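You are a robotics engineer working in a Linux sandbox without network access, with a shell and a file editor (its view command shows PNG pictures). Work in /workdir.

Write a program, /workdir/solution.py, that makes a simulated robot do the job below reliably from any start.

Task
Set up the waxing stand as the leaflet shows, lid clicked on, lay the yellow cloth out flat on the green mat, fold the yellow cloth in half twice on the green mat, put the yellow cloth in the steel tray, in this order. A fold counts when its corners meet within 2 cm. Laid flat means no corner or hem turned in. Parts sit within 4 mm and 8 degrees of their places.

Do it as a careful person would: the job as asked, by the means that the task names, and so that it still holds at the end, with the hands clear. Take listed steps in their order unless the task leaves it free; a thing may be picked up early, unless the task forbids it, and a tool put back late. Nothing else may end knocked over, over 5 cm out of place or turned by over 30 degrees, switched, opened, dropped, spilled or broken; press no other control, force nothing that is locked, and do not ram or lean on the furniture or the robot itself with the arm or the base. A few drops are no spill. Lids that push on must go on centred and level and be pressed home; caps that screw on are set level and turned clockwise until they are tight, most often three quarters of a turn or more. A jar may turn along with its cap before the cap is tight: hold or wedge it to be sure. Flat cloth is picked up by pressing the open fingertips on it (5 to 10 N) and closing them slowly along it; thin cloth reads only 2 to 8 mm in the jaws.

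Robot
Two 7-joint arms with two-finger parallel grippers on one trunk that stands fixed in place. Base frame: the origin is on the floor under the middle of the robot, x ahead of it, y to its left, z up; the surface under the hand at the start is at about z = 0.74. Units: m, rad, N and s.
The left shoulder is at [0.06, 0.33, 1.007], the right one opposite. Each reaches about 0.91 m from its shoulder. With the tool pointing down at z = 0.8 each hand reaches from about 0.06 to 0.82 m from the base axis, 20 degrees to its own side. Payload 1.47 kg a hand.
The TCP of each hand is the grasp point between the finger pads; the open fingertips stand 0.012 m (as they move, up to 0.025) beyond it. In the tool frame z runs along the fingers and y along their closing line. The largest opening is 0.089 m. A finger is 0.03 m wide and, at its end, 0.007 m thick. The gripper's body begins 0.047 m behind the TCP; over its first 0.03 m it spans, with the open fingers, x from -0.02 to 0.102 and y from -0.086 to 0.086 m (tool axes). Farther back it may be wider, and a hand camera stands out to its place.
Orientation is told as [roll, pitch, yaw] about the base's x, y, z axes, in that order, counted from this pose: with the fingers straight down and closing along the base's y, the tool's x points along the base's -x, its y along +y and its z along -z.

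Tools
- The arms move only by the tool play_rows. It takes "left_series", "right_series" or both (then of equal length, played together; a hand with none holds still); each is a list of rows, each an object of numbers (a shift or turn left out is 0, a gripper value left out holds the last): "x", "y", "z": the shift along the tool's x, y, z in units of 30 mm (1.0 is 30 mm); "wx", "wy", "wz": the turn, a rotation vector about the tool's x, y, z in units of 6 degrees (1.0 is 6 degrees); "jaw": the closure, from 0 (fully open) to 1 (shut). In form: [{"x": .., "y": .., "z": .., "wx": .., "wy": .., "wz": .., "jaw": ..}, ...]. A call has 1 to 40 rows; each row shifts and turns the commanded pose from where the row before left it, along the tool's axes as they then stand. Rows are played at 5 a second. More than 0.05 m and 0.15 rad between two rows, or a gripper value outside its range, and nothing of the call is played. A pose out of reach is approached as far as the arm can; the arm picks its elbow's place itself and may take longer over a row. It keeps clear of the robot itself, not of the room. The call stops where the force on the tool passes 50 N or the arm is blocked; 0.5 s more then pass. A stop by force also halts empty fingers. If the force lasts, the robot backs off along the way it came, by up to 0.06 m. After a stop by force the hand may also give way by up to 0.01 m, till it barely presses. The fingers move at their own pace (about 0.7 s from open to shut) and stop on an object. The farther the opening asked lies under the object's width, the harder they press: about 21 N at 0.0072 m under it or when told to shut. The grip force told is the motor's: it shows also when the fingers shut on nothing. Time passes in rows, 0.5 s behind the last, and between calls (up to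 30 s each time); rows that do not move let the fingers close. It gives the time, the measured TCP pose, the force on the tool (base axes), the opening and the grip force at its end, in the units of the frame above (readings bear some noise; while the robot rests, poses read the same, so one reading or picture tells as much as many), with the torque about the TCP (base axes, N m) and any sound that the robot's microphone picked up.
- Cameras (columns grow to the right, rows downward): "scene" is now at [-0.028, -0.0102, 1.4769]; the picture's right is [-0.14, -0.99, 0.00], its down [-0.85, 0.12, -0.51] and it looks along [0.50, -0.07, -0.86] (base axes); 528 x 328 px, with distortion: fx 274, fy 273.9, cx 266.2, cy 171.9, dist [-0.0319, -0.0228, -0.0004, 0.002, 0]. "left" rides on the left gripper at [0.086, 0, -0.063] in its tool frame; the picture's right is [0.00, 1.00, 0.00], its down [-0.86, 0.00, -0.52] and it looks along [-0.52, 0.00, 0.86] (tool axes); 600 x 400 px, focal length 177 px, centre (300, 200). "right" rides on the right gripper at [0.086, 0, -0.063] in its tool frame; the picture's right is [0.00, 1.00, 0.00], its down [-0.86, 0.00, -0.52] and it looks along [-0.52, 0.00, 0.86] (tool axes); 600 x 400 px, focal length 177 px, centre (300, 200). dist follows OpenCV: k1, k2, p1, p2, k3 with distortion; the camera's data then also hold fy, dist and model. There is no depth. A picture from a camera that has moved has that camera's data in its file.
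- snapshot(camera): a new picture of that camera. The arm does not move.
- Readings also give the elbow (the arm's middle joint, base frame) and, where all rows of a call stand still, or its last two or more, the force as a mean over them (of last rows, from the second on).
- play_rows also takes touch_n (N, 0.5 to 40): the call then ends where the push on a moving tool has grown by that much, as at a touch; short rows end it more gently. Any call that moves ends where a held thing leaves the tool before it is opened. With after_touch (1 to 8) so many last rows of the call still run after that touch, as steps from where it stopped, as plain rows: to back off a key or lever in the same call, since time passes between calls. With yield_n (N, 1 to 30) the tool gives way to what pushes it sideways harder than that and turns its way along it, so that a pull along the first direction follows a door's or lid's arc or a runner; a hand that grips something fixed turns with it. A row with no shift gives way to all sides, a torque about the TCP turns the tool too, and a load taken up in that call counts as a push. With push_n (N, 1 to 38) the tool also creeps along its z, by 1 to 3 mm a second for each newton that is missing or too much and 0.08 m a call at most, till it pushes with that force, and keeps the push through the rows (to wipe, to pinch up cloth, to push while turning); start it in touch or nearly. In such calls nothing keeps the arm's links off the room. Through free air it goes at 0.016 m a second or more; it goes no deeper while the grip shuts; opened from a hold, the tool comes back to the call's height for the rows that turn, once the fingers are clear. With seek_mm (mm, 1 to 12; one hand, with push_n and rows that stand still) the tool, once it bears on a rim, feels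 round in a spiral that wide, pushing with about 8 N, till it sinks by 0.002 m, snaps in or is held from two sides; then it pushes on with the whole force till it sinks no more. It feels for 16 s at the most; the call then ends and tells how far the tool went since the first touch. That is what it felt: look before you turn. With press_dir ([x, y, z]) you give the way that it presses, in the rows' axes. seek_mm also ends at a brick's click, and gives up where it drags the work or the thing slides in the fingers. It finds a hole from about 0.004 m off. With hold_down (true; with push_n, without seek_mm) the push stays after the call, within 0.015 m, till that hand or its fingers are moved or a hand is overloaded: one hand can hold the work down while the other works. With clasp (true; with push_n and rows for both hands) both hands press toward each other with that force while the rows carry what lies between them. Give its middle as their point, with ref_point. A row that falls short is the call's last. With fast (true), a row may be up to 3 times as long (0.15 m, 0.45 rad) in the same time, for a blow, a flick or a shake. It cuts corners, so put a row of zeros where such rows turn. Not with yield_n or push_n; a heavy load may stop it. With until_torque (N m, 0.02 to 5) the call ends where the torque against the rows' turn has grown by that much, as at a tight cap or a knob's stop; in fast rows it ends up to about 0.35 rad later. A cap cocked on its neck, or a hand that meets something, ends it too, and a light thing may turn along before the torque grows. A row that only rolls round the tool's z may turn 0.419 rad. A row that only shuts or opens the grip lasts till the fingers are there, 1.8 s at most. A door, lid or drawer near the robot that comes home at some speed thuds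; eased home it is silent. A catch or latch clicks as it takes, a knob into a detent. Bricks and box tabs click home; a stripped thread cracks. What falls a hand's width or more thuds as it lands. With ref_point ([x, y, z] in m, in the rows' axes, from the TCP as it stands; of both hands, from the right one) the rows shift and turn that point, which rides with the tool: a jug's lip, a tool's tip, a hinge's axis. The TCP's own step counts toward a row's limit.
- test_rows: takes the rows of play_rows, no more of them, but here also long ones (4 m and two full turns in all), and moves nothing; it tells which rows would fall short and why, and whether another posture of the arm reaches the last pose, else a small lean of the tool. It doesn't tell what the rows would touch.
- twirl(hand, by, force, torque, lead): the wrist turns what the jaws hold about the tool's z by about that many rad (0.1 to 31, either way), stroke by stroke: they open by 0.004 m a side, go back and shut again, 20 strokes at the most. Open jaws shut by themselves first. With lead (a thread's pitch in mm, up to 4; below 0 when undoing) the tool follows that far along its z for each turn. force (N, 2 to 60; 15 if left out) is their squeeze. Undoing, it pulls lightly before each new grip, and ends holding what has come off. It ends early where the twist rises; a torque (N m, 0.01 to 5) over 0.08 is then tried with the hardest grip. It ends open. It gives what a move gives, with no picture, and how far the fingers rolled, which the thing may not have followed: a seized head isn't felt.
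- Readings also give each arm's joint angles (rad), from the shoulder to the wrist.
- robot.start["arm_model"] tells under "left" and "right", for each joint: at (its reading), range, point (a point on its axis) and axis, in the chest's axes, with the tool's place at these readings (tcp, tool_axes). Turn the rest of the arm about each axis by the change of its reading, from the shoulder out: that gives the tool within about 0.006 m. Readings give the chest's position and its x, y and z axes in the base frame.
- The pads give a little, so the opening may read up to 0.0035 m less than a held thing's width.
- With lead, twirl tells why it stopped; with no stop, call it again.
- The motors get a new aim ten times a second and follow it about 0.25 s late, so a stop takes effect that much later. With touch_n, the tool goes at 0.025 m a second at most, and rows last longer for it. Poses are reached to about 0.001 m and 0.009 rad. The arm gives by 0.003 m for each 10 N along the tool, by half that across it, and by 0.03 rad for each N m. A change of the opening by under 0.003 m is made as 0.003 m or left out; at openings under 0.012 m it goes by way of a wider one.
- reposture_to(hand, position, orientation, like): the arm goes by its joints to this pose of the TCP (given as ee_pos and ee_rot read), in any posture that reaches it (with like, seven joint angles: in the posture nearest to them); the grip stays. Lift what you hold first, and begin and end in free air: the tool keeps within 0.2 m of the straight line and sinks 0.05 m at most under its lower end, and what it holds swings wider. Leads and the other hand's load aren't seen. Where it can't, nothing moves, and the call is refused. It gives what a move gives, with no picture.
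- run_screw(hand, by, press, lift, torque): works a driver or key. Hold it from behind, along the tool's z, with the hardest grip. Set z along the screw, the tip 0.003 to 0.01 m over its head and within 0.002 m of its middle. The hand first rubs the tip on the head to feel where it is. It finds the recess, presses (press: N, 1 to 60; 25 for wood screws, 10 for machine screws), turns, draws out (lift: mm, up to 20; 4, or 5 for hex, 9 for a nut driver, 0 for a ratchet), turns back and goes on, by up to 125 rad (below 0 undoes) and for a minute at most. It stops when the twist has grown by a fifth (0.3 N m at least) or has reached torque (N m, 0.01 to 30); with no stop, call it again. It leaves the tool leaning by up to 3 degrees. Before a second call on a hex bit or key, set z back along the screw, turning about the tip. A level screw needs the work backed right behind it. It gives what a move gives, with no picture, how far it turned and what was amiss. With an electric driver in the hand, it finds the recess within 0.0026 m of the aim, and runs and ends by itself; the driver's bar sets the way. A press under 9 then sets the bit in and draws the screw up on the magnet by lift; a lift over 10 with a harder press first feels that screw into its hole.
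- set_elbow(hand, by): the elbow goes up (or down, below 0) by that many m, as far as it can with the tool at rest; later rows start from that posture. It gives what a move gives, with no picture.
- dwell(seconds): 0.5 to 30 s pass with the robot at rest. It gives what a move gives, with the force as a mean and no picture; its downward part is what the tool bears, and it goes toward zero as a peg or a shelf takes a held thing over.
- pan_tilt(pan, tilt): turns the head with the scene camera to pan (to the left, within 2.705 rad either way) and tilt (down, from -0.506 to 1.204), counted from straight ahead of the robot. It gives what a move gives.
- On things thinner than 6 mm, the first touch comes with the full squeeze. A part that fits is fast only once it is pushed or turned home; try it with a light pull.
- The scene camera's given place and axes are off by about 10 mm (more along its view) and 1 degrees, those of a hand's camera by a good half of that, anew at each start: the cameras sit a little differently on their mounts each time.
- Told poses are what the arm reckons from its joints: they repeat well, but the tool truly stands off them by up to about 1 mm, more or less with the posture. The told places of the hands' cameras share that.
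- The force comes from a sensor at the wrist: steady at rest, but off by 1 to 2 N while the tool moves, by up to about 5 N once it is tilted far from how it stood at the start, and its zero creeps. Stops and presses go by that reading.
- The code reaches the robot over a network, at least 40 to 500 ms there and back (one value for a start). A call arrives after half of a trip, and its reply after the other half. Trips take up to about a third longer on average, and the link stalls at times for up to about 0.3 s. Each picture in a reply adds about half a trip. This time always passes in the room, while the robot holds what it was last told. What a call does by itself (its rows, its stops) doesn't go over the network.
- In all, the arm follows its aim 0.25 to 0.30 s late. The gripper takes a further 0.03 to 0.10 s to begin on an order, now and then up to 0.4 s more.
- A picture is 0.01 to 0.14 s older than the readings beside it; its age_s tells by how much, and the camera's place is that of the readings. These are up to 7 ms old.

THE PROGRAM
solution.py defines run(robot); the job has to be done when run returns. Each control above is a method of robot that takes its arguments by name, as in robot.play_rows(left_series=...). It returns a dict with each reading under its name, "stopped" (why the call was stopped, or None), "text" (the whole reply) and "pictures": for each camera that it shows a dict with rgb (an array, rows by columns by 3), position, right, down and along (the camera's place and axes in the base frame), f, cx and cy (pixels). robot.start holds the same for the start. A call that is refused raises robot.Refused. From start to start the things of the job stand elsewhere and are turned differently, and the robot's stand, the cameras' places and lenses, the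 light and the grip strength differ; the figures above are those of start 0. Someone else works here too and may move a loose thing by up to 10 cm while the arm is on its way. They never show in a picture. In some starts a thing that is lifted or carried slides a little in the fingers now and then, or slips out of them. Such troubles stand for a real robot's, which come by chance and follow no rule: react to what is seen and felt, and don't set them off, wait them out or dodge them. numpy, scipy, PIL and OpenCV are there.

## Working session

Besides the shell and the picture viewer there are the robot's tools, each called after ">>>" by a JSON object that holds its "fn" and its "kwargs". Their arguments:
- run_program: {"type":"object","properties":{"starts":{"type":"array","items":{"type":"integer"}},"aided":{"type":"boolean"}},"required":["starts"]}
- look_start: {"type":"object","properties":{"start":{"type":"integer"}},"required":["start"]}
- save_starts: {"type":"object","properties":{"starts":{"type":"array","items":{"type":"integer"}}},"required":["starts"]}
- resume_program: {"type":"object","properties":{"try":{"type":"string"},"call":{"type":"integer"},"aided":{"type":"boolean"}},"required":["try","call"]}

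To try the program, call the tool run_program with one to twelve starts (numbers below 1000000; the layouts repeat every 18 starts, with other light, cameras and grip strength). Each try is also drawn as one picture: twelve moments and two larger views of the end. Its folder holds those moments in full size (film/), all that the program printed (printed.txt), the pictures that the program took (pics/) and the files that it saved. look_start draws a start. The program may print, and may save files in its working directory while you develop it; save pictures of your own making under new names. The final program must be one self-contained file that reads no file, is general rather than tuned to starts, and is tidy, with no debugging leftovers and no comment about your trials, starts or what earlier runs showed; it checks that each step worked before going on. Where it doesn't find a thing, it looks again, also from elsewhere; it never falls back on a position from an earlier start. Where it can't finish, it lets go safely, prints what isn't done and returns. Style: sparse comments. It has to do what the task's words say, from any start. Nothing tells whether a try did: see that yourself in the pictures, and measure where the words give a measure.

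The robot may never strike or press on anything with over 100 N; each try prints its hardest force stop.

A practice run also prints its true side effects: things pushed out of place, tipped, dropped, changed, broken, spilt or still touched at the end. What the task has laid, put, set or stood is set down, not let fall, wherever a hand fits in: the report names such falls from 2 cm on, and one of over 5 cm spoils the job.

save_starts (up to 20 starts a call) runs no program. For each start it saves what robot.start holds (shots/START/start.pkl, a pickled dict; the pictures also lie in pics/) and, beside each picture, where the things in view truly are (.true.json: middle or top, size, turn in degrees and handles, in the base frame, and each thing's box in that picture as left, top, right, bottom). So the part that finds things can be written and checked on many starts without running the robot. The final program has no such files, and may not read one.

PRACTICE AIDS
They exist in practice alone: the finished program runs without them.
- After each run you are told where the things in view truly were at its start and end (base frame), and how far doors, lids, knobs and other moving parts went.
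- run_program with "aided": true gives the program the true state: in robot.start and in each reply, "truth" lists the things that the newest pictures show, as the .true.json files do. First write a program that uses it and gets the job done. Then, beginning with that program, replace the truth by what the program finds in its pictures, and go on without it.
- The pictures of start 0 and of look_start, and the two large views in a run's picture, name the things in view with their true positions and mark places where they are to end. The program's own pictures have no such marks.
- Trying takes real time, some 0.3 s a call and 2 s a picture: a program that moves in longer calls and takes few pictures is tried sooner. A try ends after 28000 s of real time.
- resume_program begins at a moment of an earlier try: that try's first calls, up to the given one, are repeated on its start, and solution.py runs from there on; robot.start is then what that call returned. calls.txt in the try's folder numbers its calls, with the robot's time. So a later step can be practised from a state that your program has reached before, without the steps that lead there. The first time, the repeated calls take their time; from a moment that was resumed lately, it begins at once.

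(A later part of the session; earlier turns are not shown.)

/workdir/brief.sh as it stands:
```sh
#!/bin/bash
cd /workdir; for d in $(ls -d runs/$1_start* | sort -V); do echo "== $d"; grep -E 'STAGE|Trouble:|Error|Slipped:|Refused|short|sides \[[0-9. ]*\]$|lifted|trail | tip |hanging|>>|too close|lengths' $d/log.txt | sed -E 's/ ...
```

View /workdir/v/a.png

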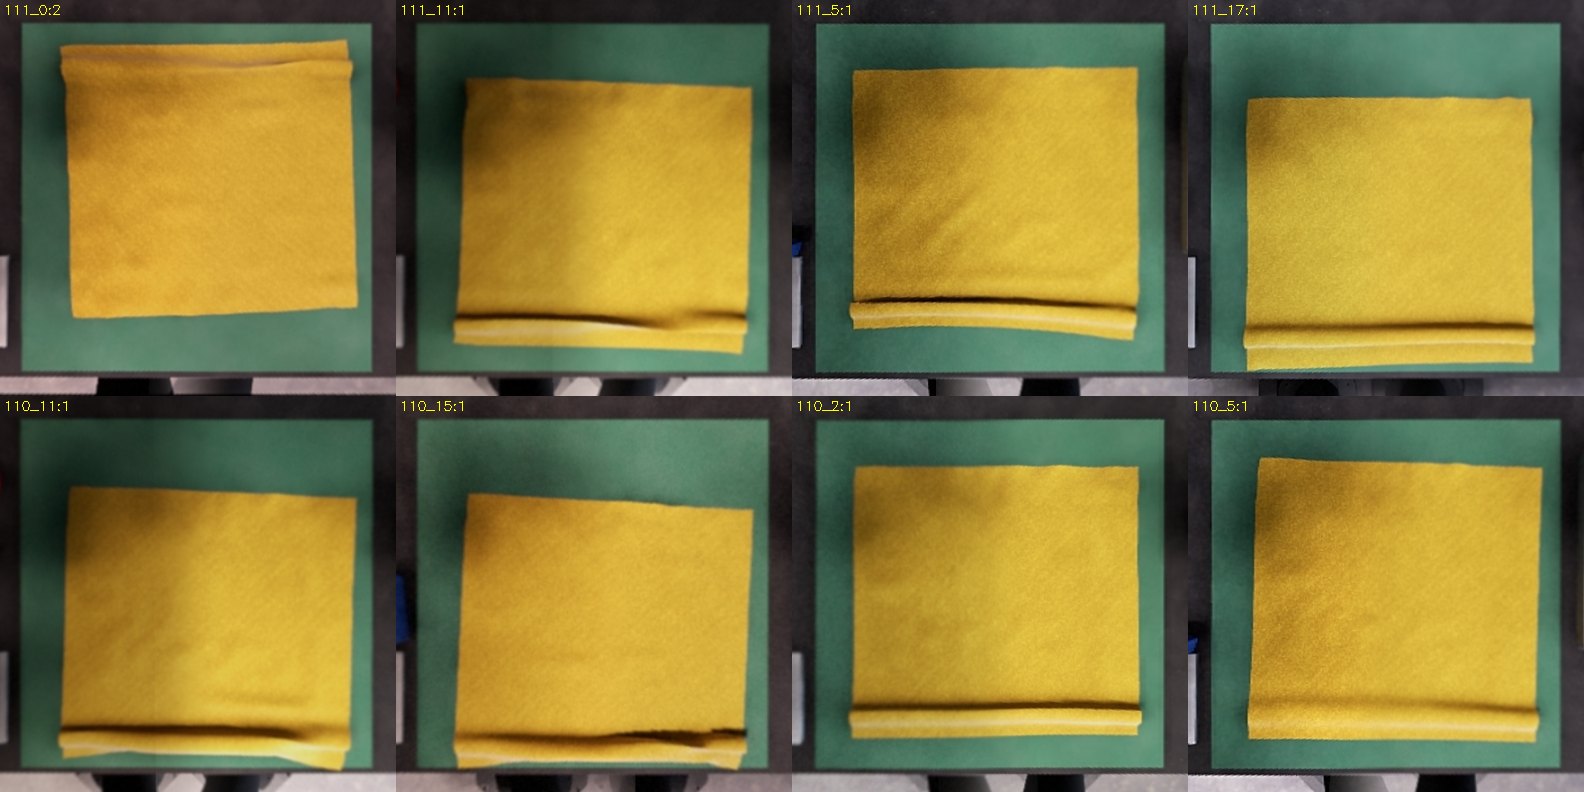

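```bash
cd /workdir; for s in 1 2 3 5 8 9 10 17 0; do echo "-- $s"; grep -E " short |STAGE (spread|iron)" runs/110_start$s/log.txt | sed -E 's/xy.*z /z /' | cut -c1-130 | head -14; done
```

```text
-- 1
 320.2 #132 STAGE spread open 0.96 [314, 302, 317, 305, 436, 441] z [0, 0, 0, 0] top 12
 320.2 #132 short [11. 13.  7.] 1
 341.2 #142 STAGE iron open 0.97 [314, 302, 317, 305, 436, 440] z [0, 0, 0, 1] top 11
 341.2 #142 short [10.  5.  6.] 0
 357.6 #150 STAGE iron open 0.98 [314, 313, 316, 305, 443, 440] z [0, 0, 0, 1] top 10
 357.6 #150 short [5. 3. 6.] 2
 376.2 #158 STAGE iron open 0.99 [314, 313, 316, 308, 443, 442] z [0, 0, 0, 0] top 8
 376.2 #158 short [5. 3. 5.] 2
 493.4 #207 STAGE spread open 0.97 [317, 303, 318, 304, 439, 441] z [0, 0, 0, 0] top 12
 493.4 #207 short [11. 13.  8.] 1
 511.5 #216 STAGE iron open 0.97 [317, 303, 318, 304, 439, 441] z [0, 0, 0, 0] top 12
 511.5 #216 short [11.  8.  8.] 0
 531.4 #226 STAGE iron open 0.98 [317, 314, 317, 304, 445, 441] z [0, 0, 0, 0] top 11
 531.4 #226 short [6. 6. 8.] 2
-- 2
 214.4 #101 STAGE spread open 0.96 [315, 302, 319, 298, 439, 434] z [0, 0, 0, 0] top 13
 214.4 #101 short [20. 13. 15.] 0
 238.5 #115 STAGE iron open 0.98 [315, 316, 318, 299, 448, 434] z [0, 0, 0, 0] top 13
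 238.5 #115 short [14.  5. 15.] 2
 260.3 #127 STAGE iron open 1.0 [315, 315, 318, 314, 447, 445] z [0, 0, 0, 0] top 6
 260.3 #127 short [-2. -0. -0.] 1
-- 3
 231.7 #105 STAGE spread open 0.96 [315, 305, 310, 298, 443, 425] z [0, 0, 0, 0] top 14
 231.7 #105 short [18. 11. 16.] 0
 258.0 #118 STAGE iron open 0.97 [315, 308, 311, 298, 445, 425] z [0, 0, 0, 0] top 15
 258.0 #118 short [18.  9. 14.] 2
 280.2 #129 STAGE iron open 0.98 [315, 308, 311, 311, 445, 435] z [0, 0, 0, 0] top 12
 280.2 #129 short [2. 9. 4.] 1
 294.6 #137 STAGE iron open 0.98 [315, 308, 310, 311, 445, 435] z [0, 0, 0, 0] top 12
 294.6 #137 short [3. 4. 4.] 2
 511.5 #239    >> play_rows ['right hand out of reach, approached as far as the arm can: row 13 (row 13: joint 6, 7 at its end (1 
 514.8 #242    >> play_rows ['right hand out of reach, approached as far as the arm can: row 1 (row 1: joint 6, 7 at its end (1 is
 517.3 #244    >> play_rows ['right hand out of reach, approached as far as the arm can: row 3 (row 3: joint 6, 7 at its end (1 is
 525.5 #248    >> play_rows ['right hand out of reach, approached as far as the arm can: row 3 (row 3: joint 7 at its end (1 is at
 528.0 #250    >> play_rows ['right hand out of reach, approached as far as the arm can: row 1 (row 1: joint 7 at its end (1 is at
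 529.6 #251    >> play_rows ['right hand out of reach, approached as far as the arm can: row 1 (row 1: joint 7 at its end (1 is at
-- 5
 222.6 #102 STAGE spread open 0.98 [314, 313, 320, 304, 444, 441] z [0, 0, 0, 0] top 10
 222.6 #102 short [9. 6. 9.] 2
 242.4 #111 STAGE iron open 0.99 [314, 313, 318, 315, 444, 448] z [0, 0, 0, 0] top 7
 242.4 #111 short [ 1.  2. -1.] 1
 370.3 #173    >> play_rows ['right hand out of reach, approached as far as the arm can: row 4 (row 4: joint 6 at its end (1 is at
 373.4 #175    >> play_rows ['right hand out of reach, approached as far as the arm can: row 3 (row 3: joint 6 at its end (1 is at
 374.7 #176    >> play_rows ['right hand out of reach, approached as far as the arm can: row 2 (row 2: joint 6 at its end (1 is at
 377.7 #178    >> play_rows ['right hand out of reach, approached as far as the arm can: row 1 (row 1: joint 6 at its end (1 is at
 389.1 #186 STAGE spread open 0.26 [5, 11, 33, 21, 13, 22] z [0, 2, 0, 0] top 21
 400.4 #191    >> play_rows ['right hand out of reach, approached as far as the arm can: row 3 (row 3: joint 5, 6 at its end (1 is
 427.3 #203    >> play_rows ['right hand out of reach, approached as far as the arm can: row 1 (row 1: joint 6, 7 at its end (1 is
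 429.4 #205    >> play_rows ['right hand out of reach, approached as far as the arm can: row 1 (row 1: joint 6, 7 at its end (1 is
 431.5 #207    >> play_rows ['right hand out of reach, approached as far as the arm can: row 1 (row 1: joint 6, 7 at its end (1 is
 435.2 #209    >> play_rows ['right hand out of reach, approached as far as the arm can: row 8 (row 8: joint 6 at its end (1 is at
-- 8
 262.6 #115 STAGE spread open 0.94 [314, 308, 307, 300, 440, 429] z [0, 0, 0, 0] top 24
 262.6 #115 short [20. 24. 20.] 1
 287.1 #128 STAGE iron open 0.94 [314, 309, 299, 297, 436, 426] z [0, 0, 0, 0] top 22
 287.1 #128 short [15. 18. 22.] 2
 305.1 #137 STAGE iron open 0.95 [314, 310, 300, 309, 437, 435] z [0, 0, 0, 0] top 22
 305.1 #137 short [ 5. 19.  4.] 1
 326.1 #149 STAGE iron open 0.97 [314, 309, 302, 308, 438, 433] z [0, 0, 0, 0] top 20
 326.1 #149 short [4. 6. 5.] 0
 475.8 #220 STAGE spread open 0.97 [315, 304, 319, 300, 441, 435] z [0, 0, 0, 0] top 12
 475.8 #220 short [10. 10. 14.] 2
 494.0 #229 STAGE iron open 0.99 [315, 304, 318, 315, 441, 445] z [0, 0, 0, 0] top 11
 494.0 #229 short [9. 3. 8.] 0
 514.3 #239 STAGE iron open 1.0 [315, 310, 319, 315, 445, 445] z [0, 0, 0, 0] top 8
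 514.3 #239 short [ 2. -0. -0.] 1
-- 9
 249.5 #118 STAGE spread open 0.97 [305, 314, 309, 314, 440, 438] z [0, 0, 1, 0] top 20
 249.5 #118 short [ 4. 15.  9.] 1
 264.9 #128 STAGE iron open 0.96 [304, 314, 309, 312, 438, 438] z [0, 0, 1, 0] top 20
 264.9 #128 short [ 5. 22.  9.] 1
 283.9 #140 STAGE iron open 1.0 [304, 314, 309, 313, 437, 440] z [0, 0, 1, 0] top 17
 283.9 #140 short [ 9. -1.  8.] 0
 300.6 #150 STAGE iron open 1.0 [304, 314, 315, 312, 437, 443] z [0, 0, 1, 0] top 17
 300.6 #150 short [ 6. -1.  8.] 2
 314.6 #159 STAGE iron open 1.0 [313, 314, 315, 312, 443, 443] z [0, 0, 1, 0] top 12
 416.1 #214    >> play_rows ['left hand out of reach, approached as far as the arm can: row 11 (row 11: the arm would meet the oth
 416.9 #215    >> play_rows ['left hand out of reach, approached as far as the arm can: row 1 (row 1: the arm would meet the other
 417.8 #216    >> play_rows ['left hand out of reach, approached as far as the arm can: row 1 (row 1: the arm is stretched; short 
 419.7 #219    >> play_rows ['left hand out of reach, approached as far as the arm can: row 1 (row 1: the arm would meet the other
 435.5 #225    >> play_rows ['right hand out of reach, approached as far as the arm can: row 9 (row 9: joint 6 at its end (1 is at
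-- 10
 230.5 #104 STAGE spread open 0.96 [311, 303, 319, 304, 438, 437] z [0, 0, 0, 0] top 12
 230.5 #104 short [12. 11. 11.] 0
 248.2 #113 STAGE iron open 0.98 [311, 316, 318, 304, 446, 437] z [0, 0, 0, 0] top 11
 248.2 #113 short [ 8.  4. 10.] 2
 266.6 #122 STAGE iron open 1.0 [311, 315, 317, 312, 445, 443] z [0, 0, 0, 0] top 6
 266.6 #122 short [-1. -0. -0.] 1
-- 17
 270.7 #122 STAGE spread open 0.97 [313, 303, 317, 307, 436, 441] z [0, 3, 0, 0] top 11
 270.7 #122 short [11. 10. 10.] 0
 285.5 #131 STAGE iron open 0.97 [313, 306, 316, 307, 438, 441] z [0, 3, 0, 0] top 10
 285.5 #131 short [ 9. 10. 10.] 2
 302.7 #141 STAGE iron open 0.98 [313, 306, 316, 309, 438, 443] z [0, 3, 0, 0] top 10
 302.7 #141 short [ 9. 10.  9.] 1
 322.3 #153 STAGE iron open 0.98 [313, 306, 315, 309, 437, 443] z [0, 3, 0, 0] top 10
 322.3 #153 short [9. 6. 9.] 0
 422.2 #202 STAGE spread open 0.97 [314, 301, 315, 300, 436, 434] z [0, 0, -4, -4] top 12
 422.2 #202 short [13. 12. 18.] 2
 438.5 #212 STAGE iron open 0.97 [314, 301, 314, 306, 436, 438] z [0, 0, -4, -6] top 11
 438.5 #212 short [14. 12. 18.] 0
 456.4 #223 STAGE iron open 0.97 [314, 309, 312, 306, 440, 438] z [0, 0, -6, -6] top 12
 456.4 #223 short [23. 32. 32.] 1
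-- 0
 268.3 #122 STAGE spread open 0.92 [304, 314, 294, 310, 438, 427] z [0, 0, 0, 0] top 24
 268.3 #122 short [21. 25. 25.] 1
 284.9 #132 STAGE iron open 0.92 [304, 314, 297, 303, 435, 426] z [0, 0, 0, 0] top 24
 284.9 #132 short [19. 30. 21.] 1
 303.1 #143 STAGE iron open 0.93 [302, 314, 299, 297, 432, 425] z [0, 0, 0, 0] top 23
 303.1 #143 short [17. 14. 12.] 0
 317.9 #152 STAGE iron open 0.96 [302, 314, 315, 297, 431, 437] z [0, 0, 0, 0] top 20
 317.9 #152 short [ 7. 14. 11.] 2
 330.7 #160 STAGE iron open 0.96 [313, 314, 315, 297, 439, 437] z [0, 0, 0, 0] top 18
 430.6 #210 STAGE spread open 0.93 [304, 315, 297, 309, 438, 429] z [0, 0, 0, 0] top 22
 430.6 #210 short [19. 23. 24.] 2
 450.2 #222 STAGE iron open 0.93 [308, 315, 297, 307, 440, 429] z [0, 0, 0, 0] top 22
 450.2 #222 short [19. 23. 21.] 1
 465.1 #231 STAGE iron open 0.97 [309, 315, 299, 305, 441, 427] z [0, 0, 0, 0] top 21
```

```bash
cd /workdir; for s in 0 8 3 13; do echo "-- $s"; sed -n 1,200p runs/111_start$s/log.txt | awk '{print} /STAGE rough/{exit}' | grep -vE "imbalance|elbow|TRUE  " | cut -c1-230; done
```

```text
-- 0
   0.0 #0 CHECKPOINT cached s/090_start0
  14.0 #4 PARKED [([-0.07, -0.65, -0.18,  2.33, -0.1 ,  1.45, -0.74]), ([ 0.01, -0.66, -0.23,  2.33, -0.14,  1.45, -0.69])]
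  26.9 #12 heap [ 0.3992 -0.4326 -0.474 ] [ 0.5597 -0.4146] [-0.9329 -0.3601] [ 0.5242 -0.4282] 0.00022720374396589804 True
  43.1 #16 pinched [(([ 0.5267, -0.4291,  0.7906]), ([0.01, 0.  ]), 0.0021)]
  44.4 #17 lifted [0.0021]
  44.4 #17 trail -3.62 -4.26
  61.0 #24 trailed
  64.9 #26 tip [ 0.4939 -0.0695] [-0.8307 -0.5568] [ 0.5251 -0.851 ] True [88, 76]
  80.7 #31 pinched [(([ 0.4625, -0.109 ,  0.769 ]), ([ 0., -0.]), 0.0057)]
  82.5 #32 lifted [0.0021]
  93.6 #39 hanging 0.34 room 0.138 0.2 [(0.2), (0.2), (0.5), (0.8), (1.4)]
  98.5 #42 laid
 109.3 #46    TRUE kite [[0.503, -0.097, 0.744], [0.338, 0.113, 0.762], [0.491, -0.052, 0.744], [0.355, -0.221, 0.769]] open 0.41 top 0.817 d01 12 23 30 02 13 [268, 226, 218, 195, 47, 335]
 109.3 #46 tip [ 0.4939 -0.1037] [-0.8248 -0.5655] [-0.1845  0.9828] False [148, 8]
 109.3 #46 STAGE missed open_up
 124.6 #54 survey 0.276 True blunt [16. 22. 28.  0.] sides [ 79. 197.  89. 264.]
 124.6 #54 STAGE rough open 0.27 [47, 14, 216, 192, 48, 226] xy [47, 14, 215, 190, 48, 225] z [-1, 1, 0, 23] top 51
-- 8
   0.0 #0 CHECKPOINT cached s/090_start8
  14.4 #4 PARKED [([-0.09, -0.65, -0.15,  2.34, -0.1 ,  1.44, -0.74]), ([-0.05, -0.64, -0.18,  2.33, -0.11,  1.45, -0.73])]
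  28.6 #12 heap [ 0.5334 -0.3666  0.3045] [ 0.6374 -0.2436] [-0.4037 -0.9149] [ 0.6221 -0.2783] 0.0020307982244060913 True
  39.2 #16 pinched [(([ 0.6249, -0.2776,  0.7913]), ([0.01, 0.  ]), 0.0021)]
  40.6 #17 lifted [0.0021]
  40.6 #17 trail -2.84 -4.26
  57.6 #24 trailed
  61.6 #26 tip [ 0.4421 -0.0113] [ 0.7445 -0.6676] [-0.6585 -0.7526] True [132, 76]
  73.7 #31 pinched [(([ 0.4702, -0.0533,  0.7688]), ([ 0.  , -0.01]), 0.0021)]
  75.1 #32 lifted [0.0021]
  89.4 #41 hanging 0.351 room 0.15 0.0 [(0.0), (0.2), (0.3), (0.6), (1.2), (2.0)]
  93.5 #43    TRUE rolled [[0.434, 0.034, 0.948], [0.398, 0.184, 0.994], [0.44, -0.006, 0.875], [0.429, -0.196, 1.017]] open 0.29 top 1.035 d01 12 23 30 02 13 [161, 228, 237, 240, 83, 382]
 100.3 #47 laid
 109.9 #51    TRUE kite [[0.532, -0.001, 0.767], [0.583, 0.183, 0.772], [0.496, 0.0, 0.753], [0.626, -0.154, 0.761]] open 0.28 top 0.814 d01 12 23 30 02 13 [191, 204, 202, 180, 39, 340]
 109.9 #51 tip [ 0.4982 -0.0041] [ 0.7052 -0.709 ] [0.9888 0.1492] False [64, 8]
 109.9 #51 STAGE missed open_up
 124.9 #59 survey 0.224 True blunt [ 0. 11.  0.  0.] sides [190. 116. 210.  33.]
 124.9 #59 STAGE rough open 0.22 [54, 32, 212, 185, 40, 196] xy [51, 32, 211, 185, 36, 195] z [18, 0, 0, 17] top 41
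-- 3
   0.0 #0 CHECKPOINT cached s/090_start3
  14.9 #4 PARKED [([-0.3 , -0.64, -0.01,  2.34, -0.  ,  1.44, -0.85]), ([-0.3 , -0.64, -0.  ,  2.34, -0.  ,  1.44, -0.85])]
  28.3 #11 heap [ 0.4527 -0.2593  0.1098] [ 0.5817 -0.1613] [-0.6132 -0.7899] [ 0.5584 -0.1913] 0.0035119871846273354 True
  42.6 #17 pinched [(([ 0.5608, -0.1913,  0.7905]), ([0.  , 0.01]), 0.002)]
  44.0 #18 lifted [0.002]
  44.0 #18 trail -3.03 -4.21
  63.2 #25 trailed
  66.9 #27 tip [0.5499 0.0654] [-0.2739 -0.9618] [-0.8376 -0.5463] False [8, 8]
  71.3 #28 trail -4.21 -4.61
  88.2 #35 trailed
  92.3 #37 tip [0.5594 0.069 ] [-0.266 -0.964] [-0.8587 -0.5124] False [8, 12]
  96.7 #38 trail -4.61 -3.91
 115.1 #45 trailed
 119.2 #47 tip [0.4213 0.0938] [ 0.8116 -0.5842] [-0.1986 -0.9801] False [8, 8]
 141.4 #54 pinched [(([0.4427, 0.0399, 0.7689]), ([-0.,  0.]), 0.004)]
 142.8 #55 lifted [0.002]
 156.4 #63 hanging 0.338 room 0.142 -0.0 [(0.1), (0.2), (0.4), (0.9), (1.4)]
 161.8 #65    TRUE rolled [[0.318, 0.098, 0.857], [0.407, 0.283, 1.017], [0.441, 0.086, 0.838], [0.429, -0.066, 1.033]] open 0.32 top 1.046 d01 12 23 30 02 13 [260, 268, 248, 265, 125, 350]
 169.2 #69 laid
 177.7 #73    TRUE kite [[0.432, 0.083, 0.75], [0.607, 0.283, 0.789], [0.449, 0.083, 0.744], [0.608, -0.074, 0.766]] open 0.37 top 0.819 d01 12 23 30 02 13 [269, 259, 225, 236, 18, 358]
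 177.7 #73 tip [0.4319 0.0834] [ 0.7491 -0.6625] [0.6319 0.775 ] True [108, 112]
 189.6 #77 pinched [(([0.4743, 0.0656, 0.7693]), ([-0.  ,  0.01]), 0.002)]
 191.0 #78 lifted [0.002]
 191.0 #78 STAGE slipped open_up the hands are in the way of each other
 203.7 #85 survey 0.361 True blunt [ 0. 23. 24. 20.] sides [290.  76. 223. 191.]
 203.7 #85 STAGE rough open 0.34 [255, 190, 224, 193, 75, 288] xy [255, 190, 223, 192, 75, 287] z [1, 1, 1, 22] top 44
-- 13
   0.0 #0 CHECKPOINT cached /090_start13
  15.2 #4 PARKED [([-0.17, -0.64, -0.11,  2.34, -0.06,  1.44, -0.79]), ([-0.14, -0.64, -0.12,  2.33, -0.07,  1.45, -0.77])]
  27.4 #11 heap [ 0.384  -0.5848 -0.3572] [ 0.5405 -0.5488] [-0.8814 -0.4724] [ 0.507  -0.5668] -0.00013602813100381528 True
  42.9 #15 pinched [(([ 0.509 , -0.5682,  0.7904]), ([0., 0.]), 0.002)]
  44.2 #16 lifted [0.002]
  44.2 #16 trail -3.5 -4.27
  62.6 #23 trailed
  67.3 #25 tip [ 0.4549 -0.2136] [-0.7643 -0.6448] [ 0.625  -0.7806] True [148, 96]
  81.7 #29 pinched [(([ 0.4282, -0.2559,  0.7698]), ([ 0.  , -0.01]), 0.007)]
  83.0 #30 lifted [0.002]
  95.5 #38 hanging 0.35 room 0.145 -0.2 [(-0.0), (0.4), (0.6), (0.8), (1.2), (2.2)]
 100.1 #41 laid
 112.2 #46    TRUE kite [[0.188, -0.15, 0.758], [0.311, -0.018, 0.775], [0.485, -0.241, 0.745], [0.29, -0.374, 0.76]] open 0.58 top 0.811 d01 12 23 30 02 13 [181, 284, 237, 246, 311, 357]
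 112.2 #46 tip [ 0.4852 -0.2427] [-0.7928 -0.6095] [-0.6162  0.7876] True [148, 148]
 126.3 #50 pinched [(([ 0.4403, -0.2621,  0.7688]), ([-0.,  0.]), 0.0043)]
 127.6 #51 lifted [0.002]
 135.4 #55 hanging 0.283 room 0.025 -0.2 [(0.1), (0.3)]
 143.4 #59 laid
 146.2 #61    >> play_rows ['stopped in row 1 (left hand): the held thing left the tool; the commanded pose is now the measured one']
 146.2 #61 STAGE slipped open_up the cloth slipped out of the fingers
 154.7 #67 survey 0.58 True blunt [5. 6. 3. 0.] sides [270. 200. 262. 215.]
 154.7 #67 STAGE rough open 0.56 [179, 262, 209, 274, 363, 294] xy [178, 262, 207, 274, 362, 294] z [0, 13, 23, 0] top 34
```

```bash
cd /workdir; cat dev/stand.py
```

```text
PLATE_TOP = 0.748
RING, SLOTS = -0.085, (0.005, 0.095)


class Part:
    """A part of the stand. Each grip is the turn of the hand against the part, the width and a cost."""

    def __init__(self, name, shape, height, grips, finger_floor, seat, foot, entry):
        self.name, self.shape, self.height, self.grips = name, shape, height, grips
        self.finger_floor, self.seat, self.foot, self.entry = finger_floor, seat, foot, entry
        self.seated = shape.lifted(foot - TABLE)

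    def cloud(self, place, foot=TABLE):
        top = min(self.height, self.shape.points[:, 2].max() - TABLE + 0.003)
        return np.r_[prism(self.shape.outline, place, foot, foot + top),
                     prism(circle(0.009, 8), place, foot + top, foot + self.height)]


def all_round(width):
    return [(turn, width, 0) for turn in np.arange(24) * np.pi / 12]


REST = Shape(rectangle(0.016, 0.07), 0.788, 'blue', 0.2, solid_from=0.743)
REST.points[:, 2] = np.interp(np.abs(REST.points[:, 1]), [0.0215, 0.022, 0.027], [0.78, 0.789, 0.794])
REST_GRIPS = [(np.pi / 2, 0.016, 0), (-np.pi / 2, 0.016, 0), (0, 0.07, 1.5), (np.pi, 0.07, 1.5)]
POT = Part('pot', Shape(circle(0.0237), 0.798, 'red', 0.25, rim=True), 0.058, all_round(0.05), 0.026,
           RING, PLATE_TOP, 0.03)
LID = Part('lid', Shape(circle(0.028), 0.756, 'red', 0.3, solid_from=0.742), 0.016, all_round(0.056), 0.0025,
           RING, 0.798, 0.02)
DAUBER = Part('dauber', Shape(circle(0.0205), 0.78, 'orange', 0.15), 0.074, all_round(0.018), 0.045, RING, 0.774, 0.05)
RESTS = [Part(name, REST, 0.054, REST_GRIPS, 0.017, slot, PLATE_TOP, 0.024)
         for name, slot in zip(('first rest', 'second rest'), SLOTS)]
BILLET = Part('billet', Shape(rectangle(0.14, 0.04), 0.764, 'bright', 0.4, cell=0.003), 0.024,
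              [(0, 0.04, 0), (np.pi, 0.04, 0)], 0.003, np.mean(SLOTS), 0.788, 0.024)
BILLET.seated = Shape(BILLET.shape.outline, 0.812, 'warm', 0.04, cell=0.003)
PARTS = [POT, LID, DAUBER, *RESTS, BILLET]


class Stand:
    """Sets up the waxing stand with the left hand."""
    hand = 'left'

    def __init__(self, site):
        self.site, self.body = site, site.body
        self.plate = None
        self.loose = {}
        self.pot_offset = np.zeros(3)
        self.left = list(PARTS)

    def overview(self, attempt=0):
        site = self.site
        spots = ([(0.12, 0.22, 1.6, 0), (0.12, 0.42, 3.1, 0.35), (-0.03, 0.38, 0.6, 0)],
                 [(0.1, 0.05, 1.0, 0), (0.18, 0.3, 3.1, 0.45), (0.05, 0.5, 4.6, 0)])[attempt % 2]
        return [site.look_from(self.hand, at(site.mat[:2] + (x, y), TABLE + 0.31), yaw, np.array([lean, 0]), jaw=1)
                for x, y, yaw, lean in spots]

    def area(self):
        return self.site.mat[:2] + [-0.2, -0.15], self.site.mat[:2] + [0.36, 0.7]

    def find_parts(self, views):
        self.loose.clear()
        for shape in dict.fromkeys(part.shape for part in reversed(self.left)):
            parts = [part for part in self.left if part.shape is shape]
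            for part, place in zip(parts, shape.search(views, *self.area(), len(parts), self.taken_up)):
                self.note(part, shape.fit(views, place, (3, 2))[0])

    def taken_up(self, xy):
        """Where no further part can be standing."""
        taken = self.site.behind_leaflet(xy)
        for place, half in [(self.plate, (0.125, 0.05))] + [
                (self.loose[p.name], p.shape.outline.max(0) + 0.005) for p in self.left if p.name in self.loose]:
            taken |= np.all(np.abs(turned(xy - place[:2], -place[2])) < half, -1)
        return taken

    def note(self, part, place):
        self.loose[part.name] = place
        self.site.obstacles[part.name] = part.cloud(place)

    def find_plate(self, views):
        site = self.site
        for place in PLATE.search(views, *self.area()):
            views = [site.look_from(self.hand, at(placed([[along, 0.0]], place)[0], TABLE + 0.21), place[2] + np.pi / 2)
                     for along in (-0.06, 0.06)]
            place, share = PLATE.fit(views, place)
            if share > 0.5:
                self.plate = min((place + [0, 0, turn] for turn in (0, np.pi)), key=lambda p: -self.slot_marks(views, p))
                site.obstacles['plate'] = np.r_[
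                    prism(circle(0.032), self.seat(RING), PLATE_TOP, 0.77),
                    np.concatenate([prism(rectangle(0.028, 0.084), self.seat(s), PLATE_TOP, 0.762) for s in SLOTS])]
                return True
        return False

    @staticmethod
    def slot_marks(views, place):
        """How much straight edge there is where the outer slot would be with the plate lying this way round."""
        across = np.arange(-0.018, 0.0181, 0.001) + SLOTS[1]
        grid = np.stack(np.meshgrid(across, np.linspace(-0.03, 0.03, 25), [0.758]), -1)[:, :, 0]
        total = 0
        for view in views:
            px = view.project(placed(grid, place))
            if view.shows(px).all():
                total += np.abs(np.median(np.diff(sample(view.tone('bright'), px), axis=1), axis=0)).sum()
        return total

    def seat(self, along):
        return np.r_[placed([[along, 0.0]], self.plate)[0], self.plate[2]]

    def target(self, part):
        return self.seat(part.seat) + {LID: 1, DAUBER: 0.5}.get(part, 0) * self.pot_offset

    def survey(self, mat_views):
        site = self.site
        for attempt in range(3):
            views = self.overview(attempt)
            site.calibrate(self.hand, mat_views + views)
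            if site.leaflet is None:
                site.note_leaflet(views + mat_views[-1:])
            if self.plate is not None or self.find_plate(views):
                self.find_parts(views)
                if len(self.loose) == len(self.left):
                    return
        if self.plate is None:
            raise Trouble('the base plate is not to be seen')

    def inspect(self, shape, place, within):
        """Finds an outline from straight above, near the given place."""
        long = shape.radius > 0.05
        yaw = place[2] + np.pi / 2 if long else None
        if long and np.cos(yaw - azimuth(self.hand, place)) > 0:
            yaw += np.pi
        for _ in range(3):
            view = self.site.look_from(self.hand, at(place, shape.z + (0.2 if long else 0.16)), yaw, jaw=0)
            found = shape.near([view], place, within)
            if found is None or np.linalg.norm(found[:2] - place[:2]) < 0.008:
                break
            place = found
        return found

    def locate(self, part):
        for attempt in range(4):
            place = self.inspect(part.shape, self.loose[part.name], 0.02) if part.name in self.loose else None
            if place is not None:
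                self.note(part, place)
                return place
            self.find_parts(self.overview(attempt))
        raise Trouble(f'the {part.name} is not to be found')

    def holds(self, part, place, foot, turns, width, lean):
        """Poses of the hand that hold the part at this place."""
        depth, drop = min(0.012, part.height / 2), 0.015 * abs(np.sin(lean))
        for turn in turns:
            yaw = own_yaw(self.hand, place, place[2] + turn)
            pose = Pose(at(place, foot + part.finger_floor + depth * np.cos(lean) + drop), yaw, lean * heading(yaw))
            yield pose.shifted((depth - fingertip(width)) * pose.R[:, 2])

    def cost(self, pose, width, cloud, lift):
        cost = max(strain(self.hand, pose), strain(self.hand, pose.shifted(lift * UP)))
        if np.isfinite(cost):
            room = min(self.site.room(pose.shifted(z * UP), width, cloud) for z in (0, lift / 2))
            cost += 300 * max(0, 0.012 - room) + 50 * (room < 0.001)
        return cost + 0.15 * abs(pose.yaw - self.body.aim[self.hand].yaw)

    def plan(self, part, place, foot):
        """The best pair of poses for taking the part and for setting it in."""
        cloud, seat = self.site.cloud(but=[part.name]), self.target(part)
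        around = self.site.cloud(but=[part.name, 'plate'] + [p.name for p in PARTS if p.seat == part.seat])
        best = (np.inf,)
        for lean in sorted(np.arange(-0.9, 0.91, 0.075), key=abs):
            if 5 * abs(lean) > best[0]:
                break
            for width in {grip[1] for grip in part.grips}:
                turns, _, extra = zip(*(grip for grip in part.grips if grip[1] == width))
                gap = min(OPENING, width + 0.022)
                take = min((self.cost(p, gap, cloud, part.height), i, p)
                           for i, p in enumerate(self.holds(part, place, foot, turns, width, lean)))
                if take[0] < best[0]:
                    put = min((self.cost(p, width + 0.012, around, 0.04), i, p)
                              for i, p in enumerate(self.holds(part, seat, part.foot, turns, width, lean)))
                    best = min(best, (take[0] + put[0] + extra[0], width, gap, take[2], put[2]), key=lambda b: b[0])
        if not np.isfinite(best[0]):
            raise Trouble(f'the {part.name} is out of reach')
        return best[1:]

    def take(self, part, shape, place, foot):
        """Grips the part if it is still at its place; gives its width and the poses here and at its seat."""
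        body, site, hand = self.body, self.site, self.hand
        width, gap, take, put = self.plan(part, place, foot)
        above = take.shifted((part.height - part.finger_floor + 0.012) * UP)
        if not site.travel(hand, above, floor=0.85, jaw=jaw_for(gap), but=[part.name]):
            return None
        now = shape.near([site.look(hand)], place, 0.006)
        log('check', part.name, now is not None and (now - place).round(4), 'lean', take.lean.round(2), 'w', width)
        if now is None or np.linalg.norm(now[:2] - place[:2]) > 0.0045:
            return None
        if self.lower(take, 6, step=0.01) < 0.002:
            body.grip([hand], np.linspace(jaw_for(gap), jaw_for(width - 0.01), 5))
            body.grip([hand], [1])
            if self.holding(width):
                return width, take, put
            body.grip([hand], [jaw_for(gap)] * 3)
        body.go(hand, above)
        return None

    def lower(self, goal, force, step=0.004):
        """Goes down until the hand bears on something, twice to be sure; gives its height over the goal."""
        height = np.inf
        for _ in range(4):
            arrived = self.body.go(self.hand, goal, step=step, rest=1, touch_n=force)
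            before, height = height, self.body.pose(self.hand).p[2] - goal.p[2]
            if arrived or before - height < 0.002:
                break
        return height

    def holding(self, width):
        return abs(self.body.width(self.hand) - width + 0.001) < 0.004 and 'left the tool' not in str(self.body.state['stopped'])

    def carry(self, part, width, foot, put):
        site, here = self.site, self.body.aim[self.hand]
        cloud = site.cloud(but=['leaflet'])
        path = np.linspace(here.p[:2], put.p[:2], 20)
        near = np.linalg.norm(cloud[:, None, :2] - path, axis=-1).min(1) < part.shape.radius + 0.03
        floor = cloud[near, 2].max(initial=TABLE) + 0.018 + here.p[2] - foot
        self.body.go(self.hand, here.shifted(0.02 * UP), step=0.01)
        arrived = self.holding(width) and site.travel(self.hand, put.shifted((part.entry + 0.008) * UP), floor, step=0.03)
        return arrived and self.holding(width)

    def set_in(self, part, put):
        """Lowers the held part into its seat; tells whether it went in."""
        body, hand = self.body, self.hand
        height = self.lower(put.shifted(-0.005 * UP), 4) - 0.005
        log('touch', part.name, round(height, 4))
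        if height > (0.011 if part is BILLET else 0.007):
            body.grip([hand], [1] * 3, push_n=8, seek_mm=6, press_dir=[float(v) for v in -put.R[2]])
            height = body.pose(hand).p[2] - put.p[2]
            log('seek', part.name, (body.pose(hand).p - put.p).round(4), body.force(hand))
        return height < (0.016 if part in (POT, DAUBER) else 0.012)

    def press(self, snaps, most):
        """Presses down a millimetre at a time until the lid is heard to snap."""
        start = self.body.aim[self.hand]
        for depth in np.arange(0.001, 0.013, 0.001):
            if self.body.snaps > snaps or self.body.force(self.hand)[2] > most:
                break
            self.body.go(self.hand, start.shifted(-depth * UP), rest=1)

    def press_lid_home(self, place, snaps):
        pose = min((Pose(at(place, LID.seated.z + fingertip(0.036)), own_yaw(self.hand, place, yaw), lean)
                    for yaw in np.arange(12) * np.pi / 6 for lean in [(0, 0)]),
                   key=lambda p: self.cost(p, 0.036, self.site.cloud(but=['pot', 'lid']), 0.03))
        self.site.travel(self.hand, pose.shifted(0.025 * UP), jaw=jaw_for(0.036), but=['pot', 'lid'])
        self.lower(pose.shifted(-0.003 * UP), 4)
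        self.press(snaps, 30)
        self.body.go(self.hand, pose.shifted(0.03 * UP), step=0.015)

    def let_go(self, part, width):
        body, hand = self.body, self.hand
        if body.force(hand)[2] > 3:
            body.go(hand, body.pose(hand))
        body.grip([hand], [jaw_for(width + 0.012)] * 3)
        body.go(hand, body.aim[hand].shifted((part.height - part.finger_floor + 0.02) * UP), step=0.015)

    def put_back(self, part, width, take):
        body, hand = self.body, self.hand
        body.go(hand, body.aim[hand].shifted(0.02 * UP), step=0.01)
        self.site.travel(hand, take.shifted(0.02 * UP), floor=body.aim[hand].p[2] + 0.02, step=0.03)
        self.lower(take.shifted(-0.004 * UP), 4)
        self.let_go(part, width)

    def fit(self, part):
        body, site, hand = self.body, self.site, self.hand
        seat, snaps, misplaced = self.seat(part.seat), body.snaps, None
        for _ in range(7):
            shape, place, foot = misplaced or (part.shape, self.locate(part), TABLE)
            grip = self.take(part, shape, place, foot)
            if grip is None:
                continue
            width, take, put = grip
            truth(self, part, 'taken')
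            misplaced = None
            site.obstacles.pop(part.name, None)
            carried = self.carry(part, width, foot, put)
            truth(self, part, 'carried' if carried else 'LOST')
            if not (carried and self.set_in(part, put)):
                if self.holding(width):
                    self.put_back(part, width, take)
                continue
            if part is LID:
                self.press(snaps, 18)
            self.let_go(part, width)
            site.obstacles[part.name] = part.cloud(seat, part.foot)
            place = self.inspect(part.seated, seat, 0.008 if part is not BILLET else 0.02)
            log('seen', part.name, place is not None and (place - seat).round(4))
            truth(self, part, 'set')
            if place is None:
                self.loose.pop(part.name, None)
            elif part in (DAUBER, BILLET) and np.linalg.norm(place[:2] - self.target(part)[:2]) > 0.0024:
                misplaced = part.seated, place, part.foot
            else:
                for _ in range(2):
                    if part is LID and body.snaps == snaps:
                        self.press_lid_home(place, snaps)
                if part is LID and body.snaps == snaps:
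                    raise Trouble('the lid did not click on')
                if part in (POT, LID):
                    self.pot_offset = np.r_[place[:2] - seat[:2], 0]
                return
        raise Trouble(f'the {part.name} could not be set in')

    def set_up(self):
        while self.left:
            self.fit(self.left[0])
            self.loose.pop(self.left.pop(0).name, None)
```

```bash
cd /workdir; cat dev/vision.py; cat ed.py
```

```text
TABLE = 0.74
MAT_TOP = 0.743
MAT_SIDE = 0.39


def turned(points, yaw):
    points = np.asarray(points, float)
    R = rotvec([0, 0, yaw])
    return points @ R.T if points.shape[-1] == 3 else points @ R[:2, :2].T


def placed(points, place):
    """Points of a model that stands at place: x, y and yaw."""
    points = turned(points, place[2])
    points[..., :2] += place[:2]
    return points


def level(xy, z):
    xy = np.asarray(xy, float)
    return np.concatenate([xy, np.full(xy.shape[:-1] + (1,), z)], -1)


def rectangle(length, width):
    return np.array([[1, -1], [1, 1], [-1, 1], [-1, -1]]) * [length / 2, width / 2]


def circle(radius, n=24):
    return radius * heading(np.arange(n) * 2 * np.pi / n).T


def along_outline(corners, spacing, margin=0.0):
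    """Points on the sides of a polygon, and the way of the side at each."""
    points, ways = [], []
    for a, b in zip(corners, np.roll(corners, -1, 0)):
        length = np.linalg.norm(b - a)
        n = max(1, int((length - 2 * margin) / spacing))
        for s in margin + (np.arange(n) + 0.5) / n * (length - 2 * margin):
            points.append(a + s * unit(b - a))
            ways.append(unit(b - a))
    return np.array(points), np.array(ways)


def sample(image, px):
    return ndimage.map_coordinates(image, [px[..., 1], px[..., 0]], order=1, mode='nearest')


class View:
    """A picture with its camera; mount is the camera's turn and shift from where it is told to be."""

    def __init__(self, picture, mount=np.zeros(6)):
        self.rgb = np.asarray(picture['rgb'], np.float32)
        self.told = np.array(picture['position']), np.array([picture[k] for k in ('right', 'down', 'along')])
        self.focal = np.array([picture['f'], picture.get('fy', picture['f'])])
        self.centre = np.array([picture['cx'], picture['cy']]) - 0.5
        self.dist = np.array(picture.get('dist', np.zeros(5)), float)
        self.clear = np.ones(self.rgb.shape[:2], np.uint8)
        self.set_mount(mount)

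    def set_mount(self, mount):
        position, axes = self.told
        self.position, self.axes = position + mount[3:] @ axes, rotvec(mount[:3]) @ axes

    def distort(self, u):
        k1, k2, p1, p2, k3 = self.dist
        x, y = u[..., 0], u[..., 1]
        r = np.minimum(x * x + y * y, 2.0)
        scale = 1 + r * (k1 + r * (k2 + r * k3))
        return np.stack([x * scale + 2 * p1 * x * y + p2 * (r + 2 * x * x),
                         y * scale + 2 * p2 * x * y + p1 * (r + 2 * y * y)], -1)

    def project(self, points):
        c = (np.asarray(points) - self.position) @ self.axes.T
        return self.distort(c[..., :2] / np.maximum(c[..., 2:], 1e-3)) * self.focal + self.centre

    def rays(self, px):
        seen = (np.asarray(px, float) - self.centre) / self.focal
        u = seen.copy()
        for _ in range(8 if self.dist.any() else 0):
            u += seen - self.distort(u)
        return level(u, 1.0) @ self.axes

    def on_level(self, px, z):
        rays = self.rays(px)
        return self.position[:2] + rays[..., :2] * (z - self.position[2]) / np.minimum(rays[..., 2:], -1e-3)

    def shows(self, px):
        rows, columns = self.clear.shape
        i = np.rint(np.clip(px, -1, 1e4)).astype(int)
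        inside = (i[..., 0] > 0) & (i[..., 0] < columns - 1) & (i[..., 1] > 0) & (i[..., 1] < rows - 1)
        return inside & (self.clear[np.clip(i[..., 1], 0, rows - 1), np.clip(i[..., 0], 0, columns - 1)] > 0)

    def hide(self, points, margin=3):
        points = points[(points - self.position) @ self.axes[2] > 0.01]
        if len(points):
            hull = cv2.convexHull(np.rint(self.project(points)).astype(np.int32))
            cv2.fillConvexPoly(self.clear, hull, 0)
            cv2.polylines(self.clear, [hull], True, 0, 2 * margin)

    def edges(self, image, points, ways, reach, least=2.5):
        """Where the image falls most steeply across each piece of an outline that runs anticlockwise from above."""
        px = self.project(points)
        way = self.project(points + 0.001 * ways) - px
        normal = way[:, ::-1] * [-1, 1] / np.linalg.norm(way, axis=1, keepdims=True)
        offsets = np.arange(-reach - 1, reach + 1.1, 0.5)
        lines = px[:, None] + offsets[:, None] * normal[:, None]
        fall = -ndimage.gaussian_filter1d(sample(image, lines), 1.6, axis=1, order=1, mode='nearest') * 2
        best = np.clip(fall.argmax(1), 1, len(offsets) - 2)
        a, b, c = (fall[np.arange(len(px)), best + k] for k in (-1, 0, 1))
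        shift = offsets[best] + 0.25 * np.clip((a - c) / np.minimum(a - 2 * b + c, -1e-9), -2, 2)
        found = px + shift[:, None] * normal
        good = (b > least) & (np.abs(shift) < reach) & self.shows(found + 3 * normal) & self.shows(found - 3 * normal)
        return good, found, normal

    def tone(self, name, linear=False):
        """How much each pixel has of a colour. On the log scale shade matters little; the linear keeps edges true."""
        r, g, b = np.moveaxis(self.rgb if linear else np.log(self.rgb + 12), -1, 0)
        return {'bright': lambda: r,
                'dark': lambda: -g,
                'pale': lambda: b,
                'green': lambda: g - r,
                'warm': lambda: r - b,
                'blue': lambda: b - r,
                'red': lambda: r - g - np.abs(g - b),
                'yellow': lambda: np.minimum(r, g) - b,
                'orange': lambda: np.minimum(r - b, 2.5 * (g - b))}[name]()


class Plan:
    """A grid over a part of the table, on which pictures are laid out as seen from straight above."""

    def __init__(self, low, high, cell):
        self.cell = cell
        self.xy = np.stack(np.meshgrid(*(np.arange(a, b, cell) for a, b in zip(low, high)), indexing='ij'), -1)

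    def of(self, view, image, z):
        px = view.project(level(self.xy, z)).astype(np.float32)
        laid = cv2.remap(image, px[..., 0], px[..., 1], cv2.INTER_LINEAR)
        return np.where(view.shows(px), laid, np.nan)


class Shape:
    """The outline of a thing's top, and the colour in which it stands out."""

    def __init__(self, outline, z, tone, least, solid_from=None, cell=0.002, sides=range(4), yaws=None, rim=False):
        self.outline, self.z, self.tone, self.least, self.cell, self.sides = outline, z, tone, least, cell, sides
        self.edge = 'dark' if rim else tone
        self.cues = [(tone, (1, 0, -1))] + [('dark', (0.5, -1, 0.5))] * rim
        self.radius = np.linalg.norm(outline, axis=1).max()
        self.round = len(outline) > 4
        self.yaws = [0.0] if self.round else np.arange(*(yaws or (0, np.pi)), 2 * cell / self.radius)
        self.levels = [z] if solid_from is None else [solid_from, (solid_from + z) / 2, z]
        self.points, self.ways = along_outline(level(outline, z), min(0.005, self.radius / 20), 0 if self.round else 0.002)
        self.outward = self.ways[:, 1::-1] * [1, -1]
        self.side = np.rint(np.arctan2(self.outward[:, 1], self.outward[:, 0]) / (np.pi / 2)).astype(int) % 4

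    def lifted(self, rise):
        shape = copy.copy(self)
        shape.z, shape.points, shape.levels = self.z + rise, self.points + rise * UP, [z + rise for z in self.levels]
        return shape

    def near(self, views, place, within):
        """The outline's place if it is found close to the given one."""
        starts = self.search(views, place[:2] - within - self.cell, place[:2] + within + self.cell)
        for start, least in [(start, 0.55) for start in starts] + [(place, 0.8)]:
            found, share = self.fit(views, start)
            if share > least:
                return found
        return None

    def laid_out(self, views, plan, tone):
        laid = np.array([np.min([plan.of(v, v.tone(tone), z) for z in self.levels], 0) for v in views])
        seen = np.isfinite(laid).sum(0)
        nearest = ndimage.distance_transform_edt(seen == 0, return_distances=False, return_indices=True)
        image = np.nansum(laid, 0) / np.maximum(seen, 1)
        return cv2.GaussianBlur((image[tuple(nearest)] if seen.any() else image).astype(np.float32), (0, 0), 0.7)

    def search(self, views, low, high, count=1, barred=None):
        """The best places of the outline, judged mainly by the contrast at its weakest side."""
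        cell, half = self.cell, int(self.radius / self.cell) + 4
        plan = Plan(np.subtract(low, half * cell), np.add(high, half * cell), cell)
        cues = [(self.laid_out(views, plan, tone), weights) for tone, weights in self.cues]
        best, turn = np.full(plan.xy.shape[:2], -9.0), np.zeros(plan.xy.shape[:2])
        for yaw in self.yaws:
            scores = np.zeros((len(self.sides),) + best.shape)
            for score, side in zip(scores, self.sides):
                for image, weights in cues:
                    kernel = np.zeros((2 * half + 1,) * 2, np.float32)
                    for offset, weight in zip((-1.8, 0, 1.8), weights):
                        points = (self.points[:, :2] + offset * cell * self.outward)[self.side == side]
                        cells = np.rint(turned(points, yaw) / cell).astype(int) + half
                        np.add.at(kernel, tuple(cells.T), weight / len(points))
                    score += cv2.filter2D(image, -1, kernel)
            score = 0.8 * scores.min(0) + 0.2 * scores.mean(0)
            turn[score > best] = yaw
            best = np.maximum(best, score)
        best[np.any((plan.xy < low) | (plan.xy > high), -1)] = -9
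        if barred:
            best[barred(plan.xy)] = -9
        found = []
        while len(found) < count and best.max() > self.least:
            i = np.unravel_index(best.argmax(), best.shape)
            found.append(np.r_[plan.xy[i], turn[i]])
            self.last = best[i]
            best[np.linalg.norm(plan.xy - plan.xy[i], axis=-1) < 0.035] = -9
        return found

    def sightings(self, view, place, reach, all_sides=False):
        """Edge points for the sides that face away from the camera: only they are true outlines."""
        points = placed(self.points, place)
        good, found, normal = view.edges(view.tone(self.edge, linear=True), points, turned(self.ways, place[2]), reach)
        away = np.sum(turned(self.outward, place[2]) * (view.position - points)[:, :2], 1) < 0.004
        away = (away | all_sides) & view.shows(view.project(points))
        good &= away
        return self.points[good], found[good], normal[good], away.sum()

    @staticmethod
    def misfit(views, sightings, place):
        return np.concatenate([np.sum((v.project(placed(points, place)) - found) * normal, 1)
                               for v, (points, found, normal, _) in zip(views, sightings)])

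    def fit(self, views, place, reaches=(7, 3, 2)):
        """Refines a place on the edges in the pictures; gives it and the share of the outline that bears it out."""
        for reach in reaches:
            seen, start = [self.sightings(v, place, reach) for v in views], np.array(place, float)
            result = least_squares(lambda p: np.r_[self.misfit(views, seen, p), (p - start) * [50, 50, 2]], start,
                                   loss='cauchy', f_scale=reach / 4, x_scale=[0.002, 0.002, 0.03])
            place = result.x
        shown = max(sum(s[3] for s in seen), 0.25 * len(self.points))
        return place, np.sum(np.abs(result.fun[:-3]) < 1.5) / shown
class Ed:
    def __init__(s,f): s.f=f; s.s=open(f).read()
    def rep(s,a,b,n=1):
        assert s.s.count(a)==n,(a,s.s.count(a)); s.s=s.s.replace(a,b)
    def between(s,a,b,new):
        i=s.s.index(a); j=s.s.index(b,i) if b else len(s.s); s.s=s.s[:i]+new+s.s[j:]
    def save(s): open(s.f,'w').write(s.s)
```

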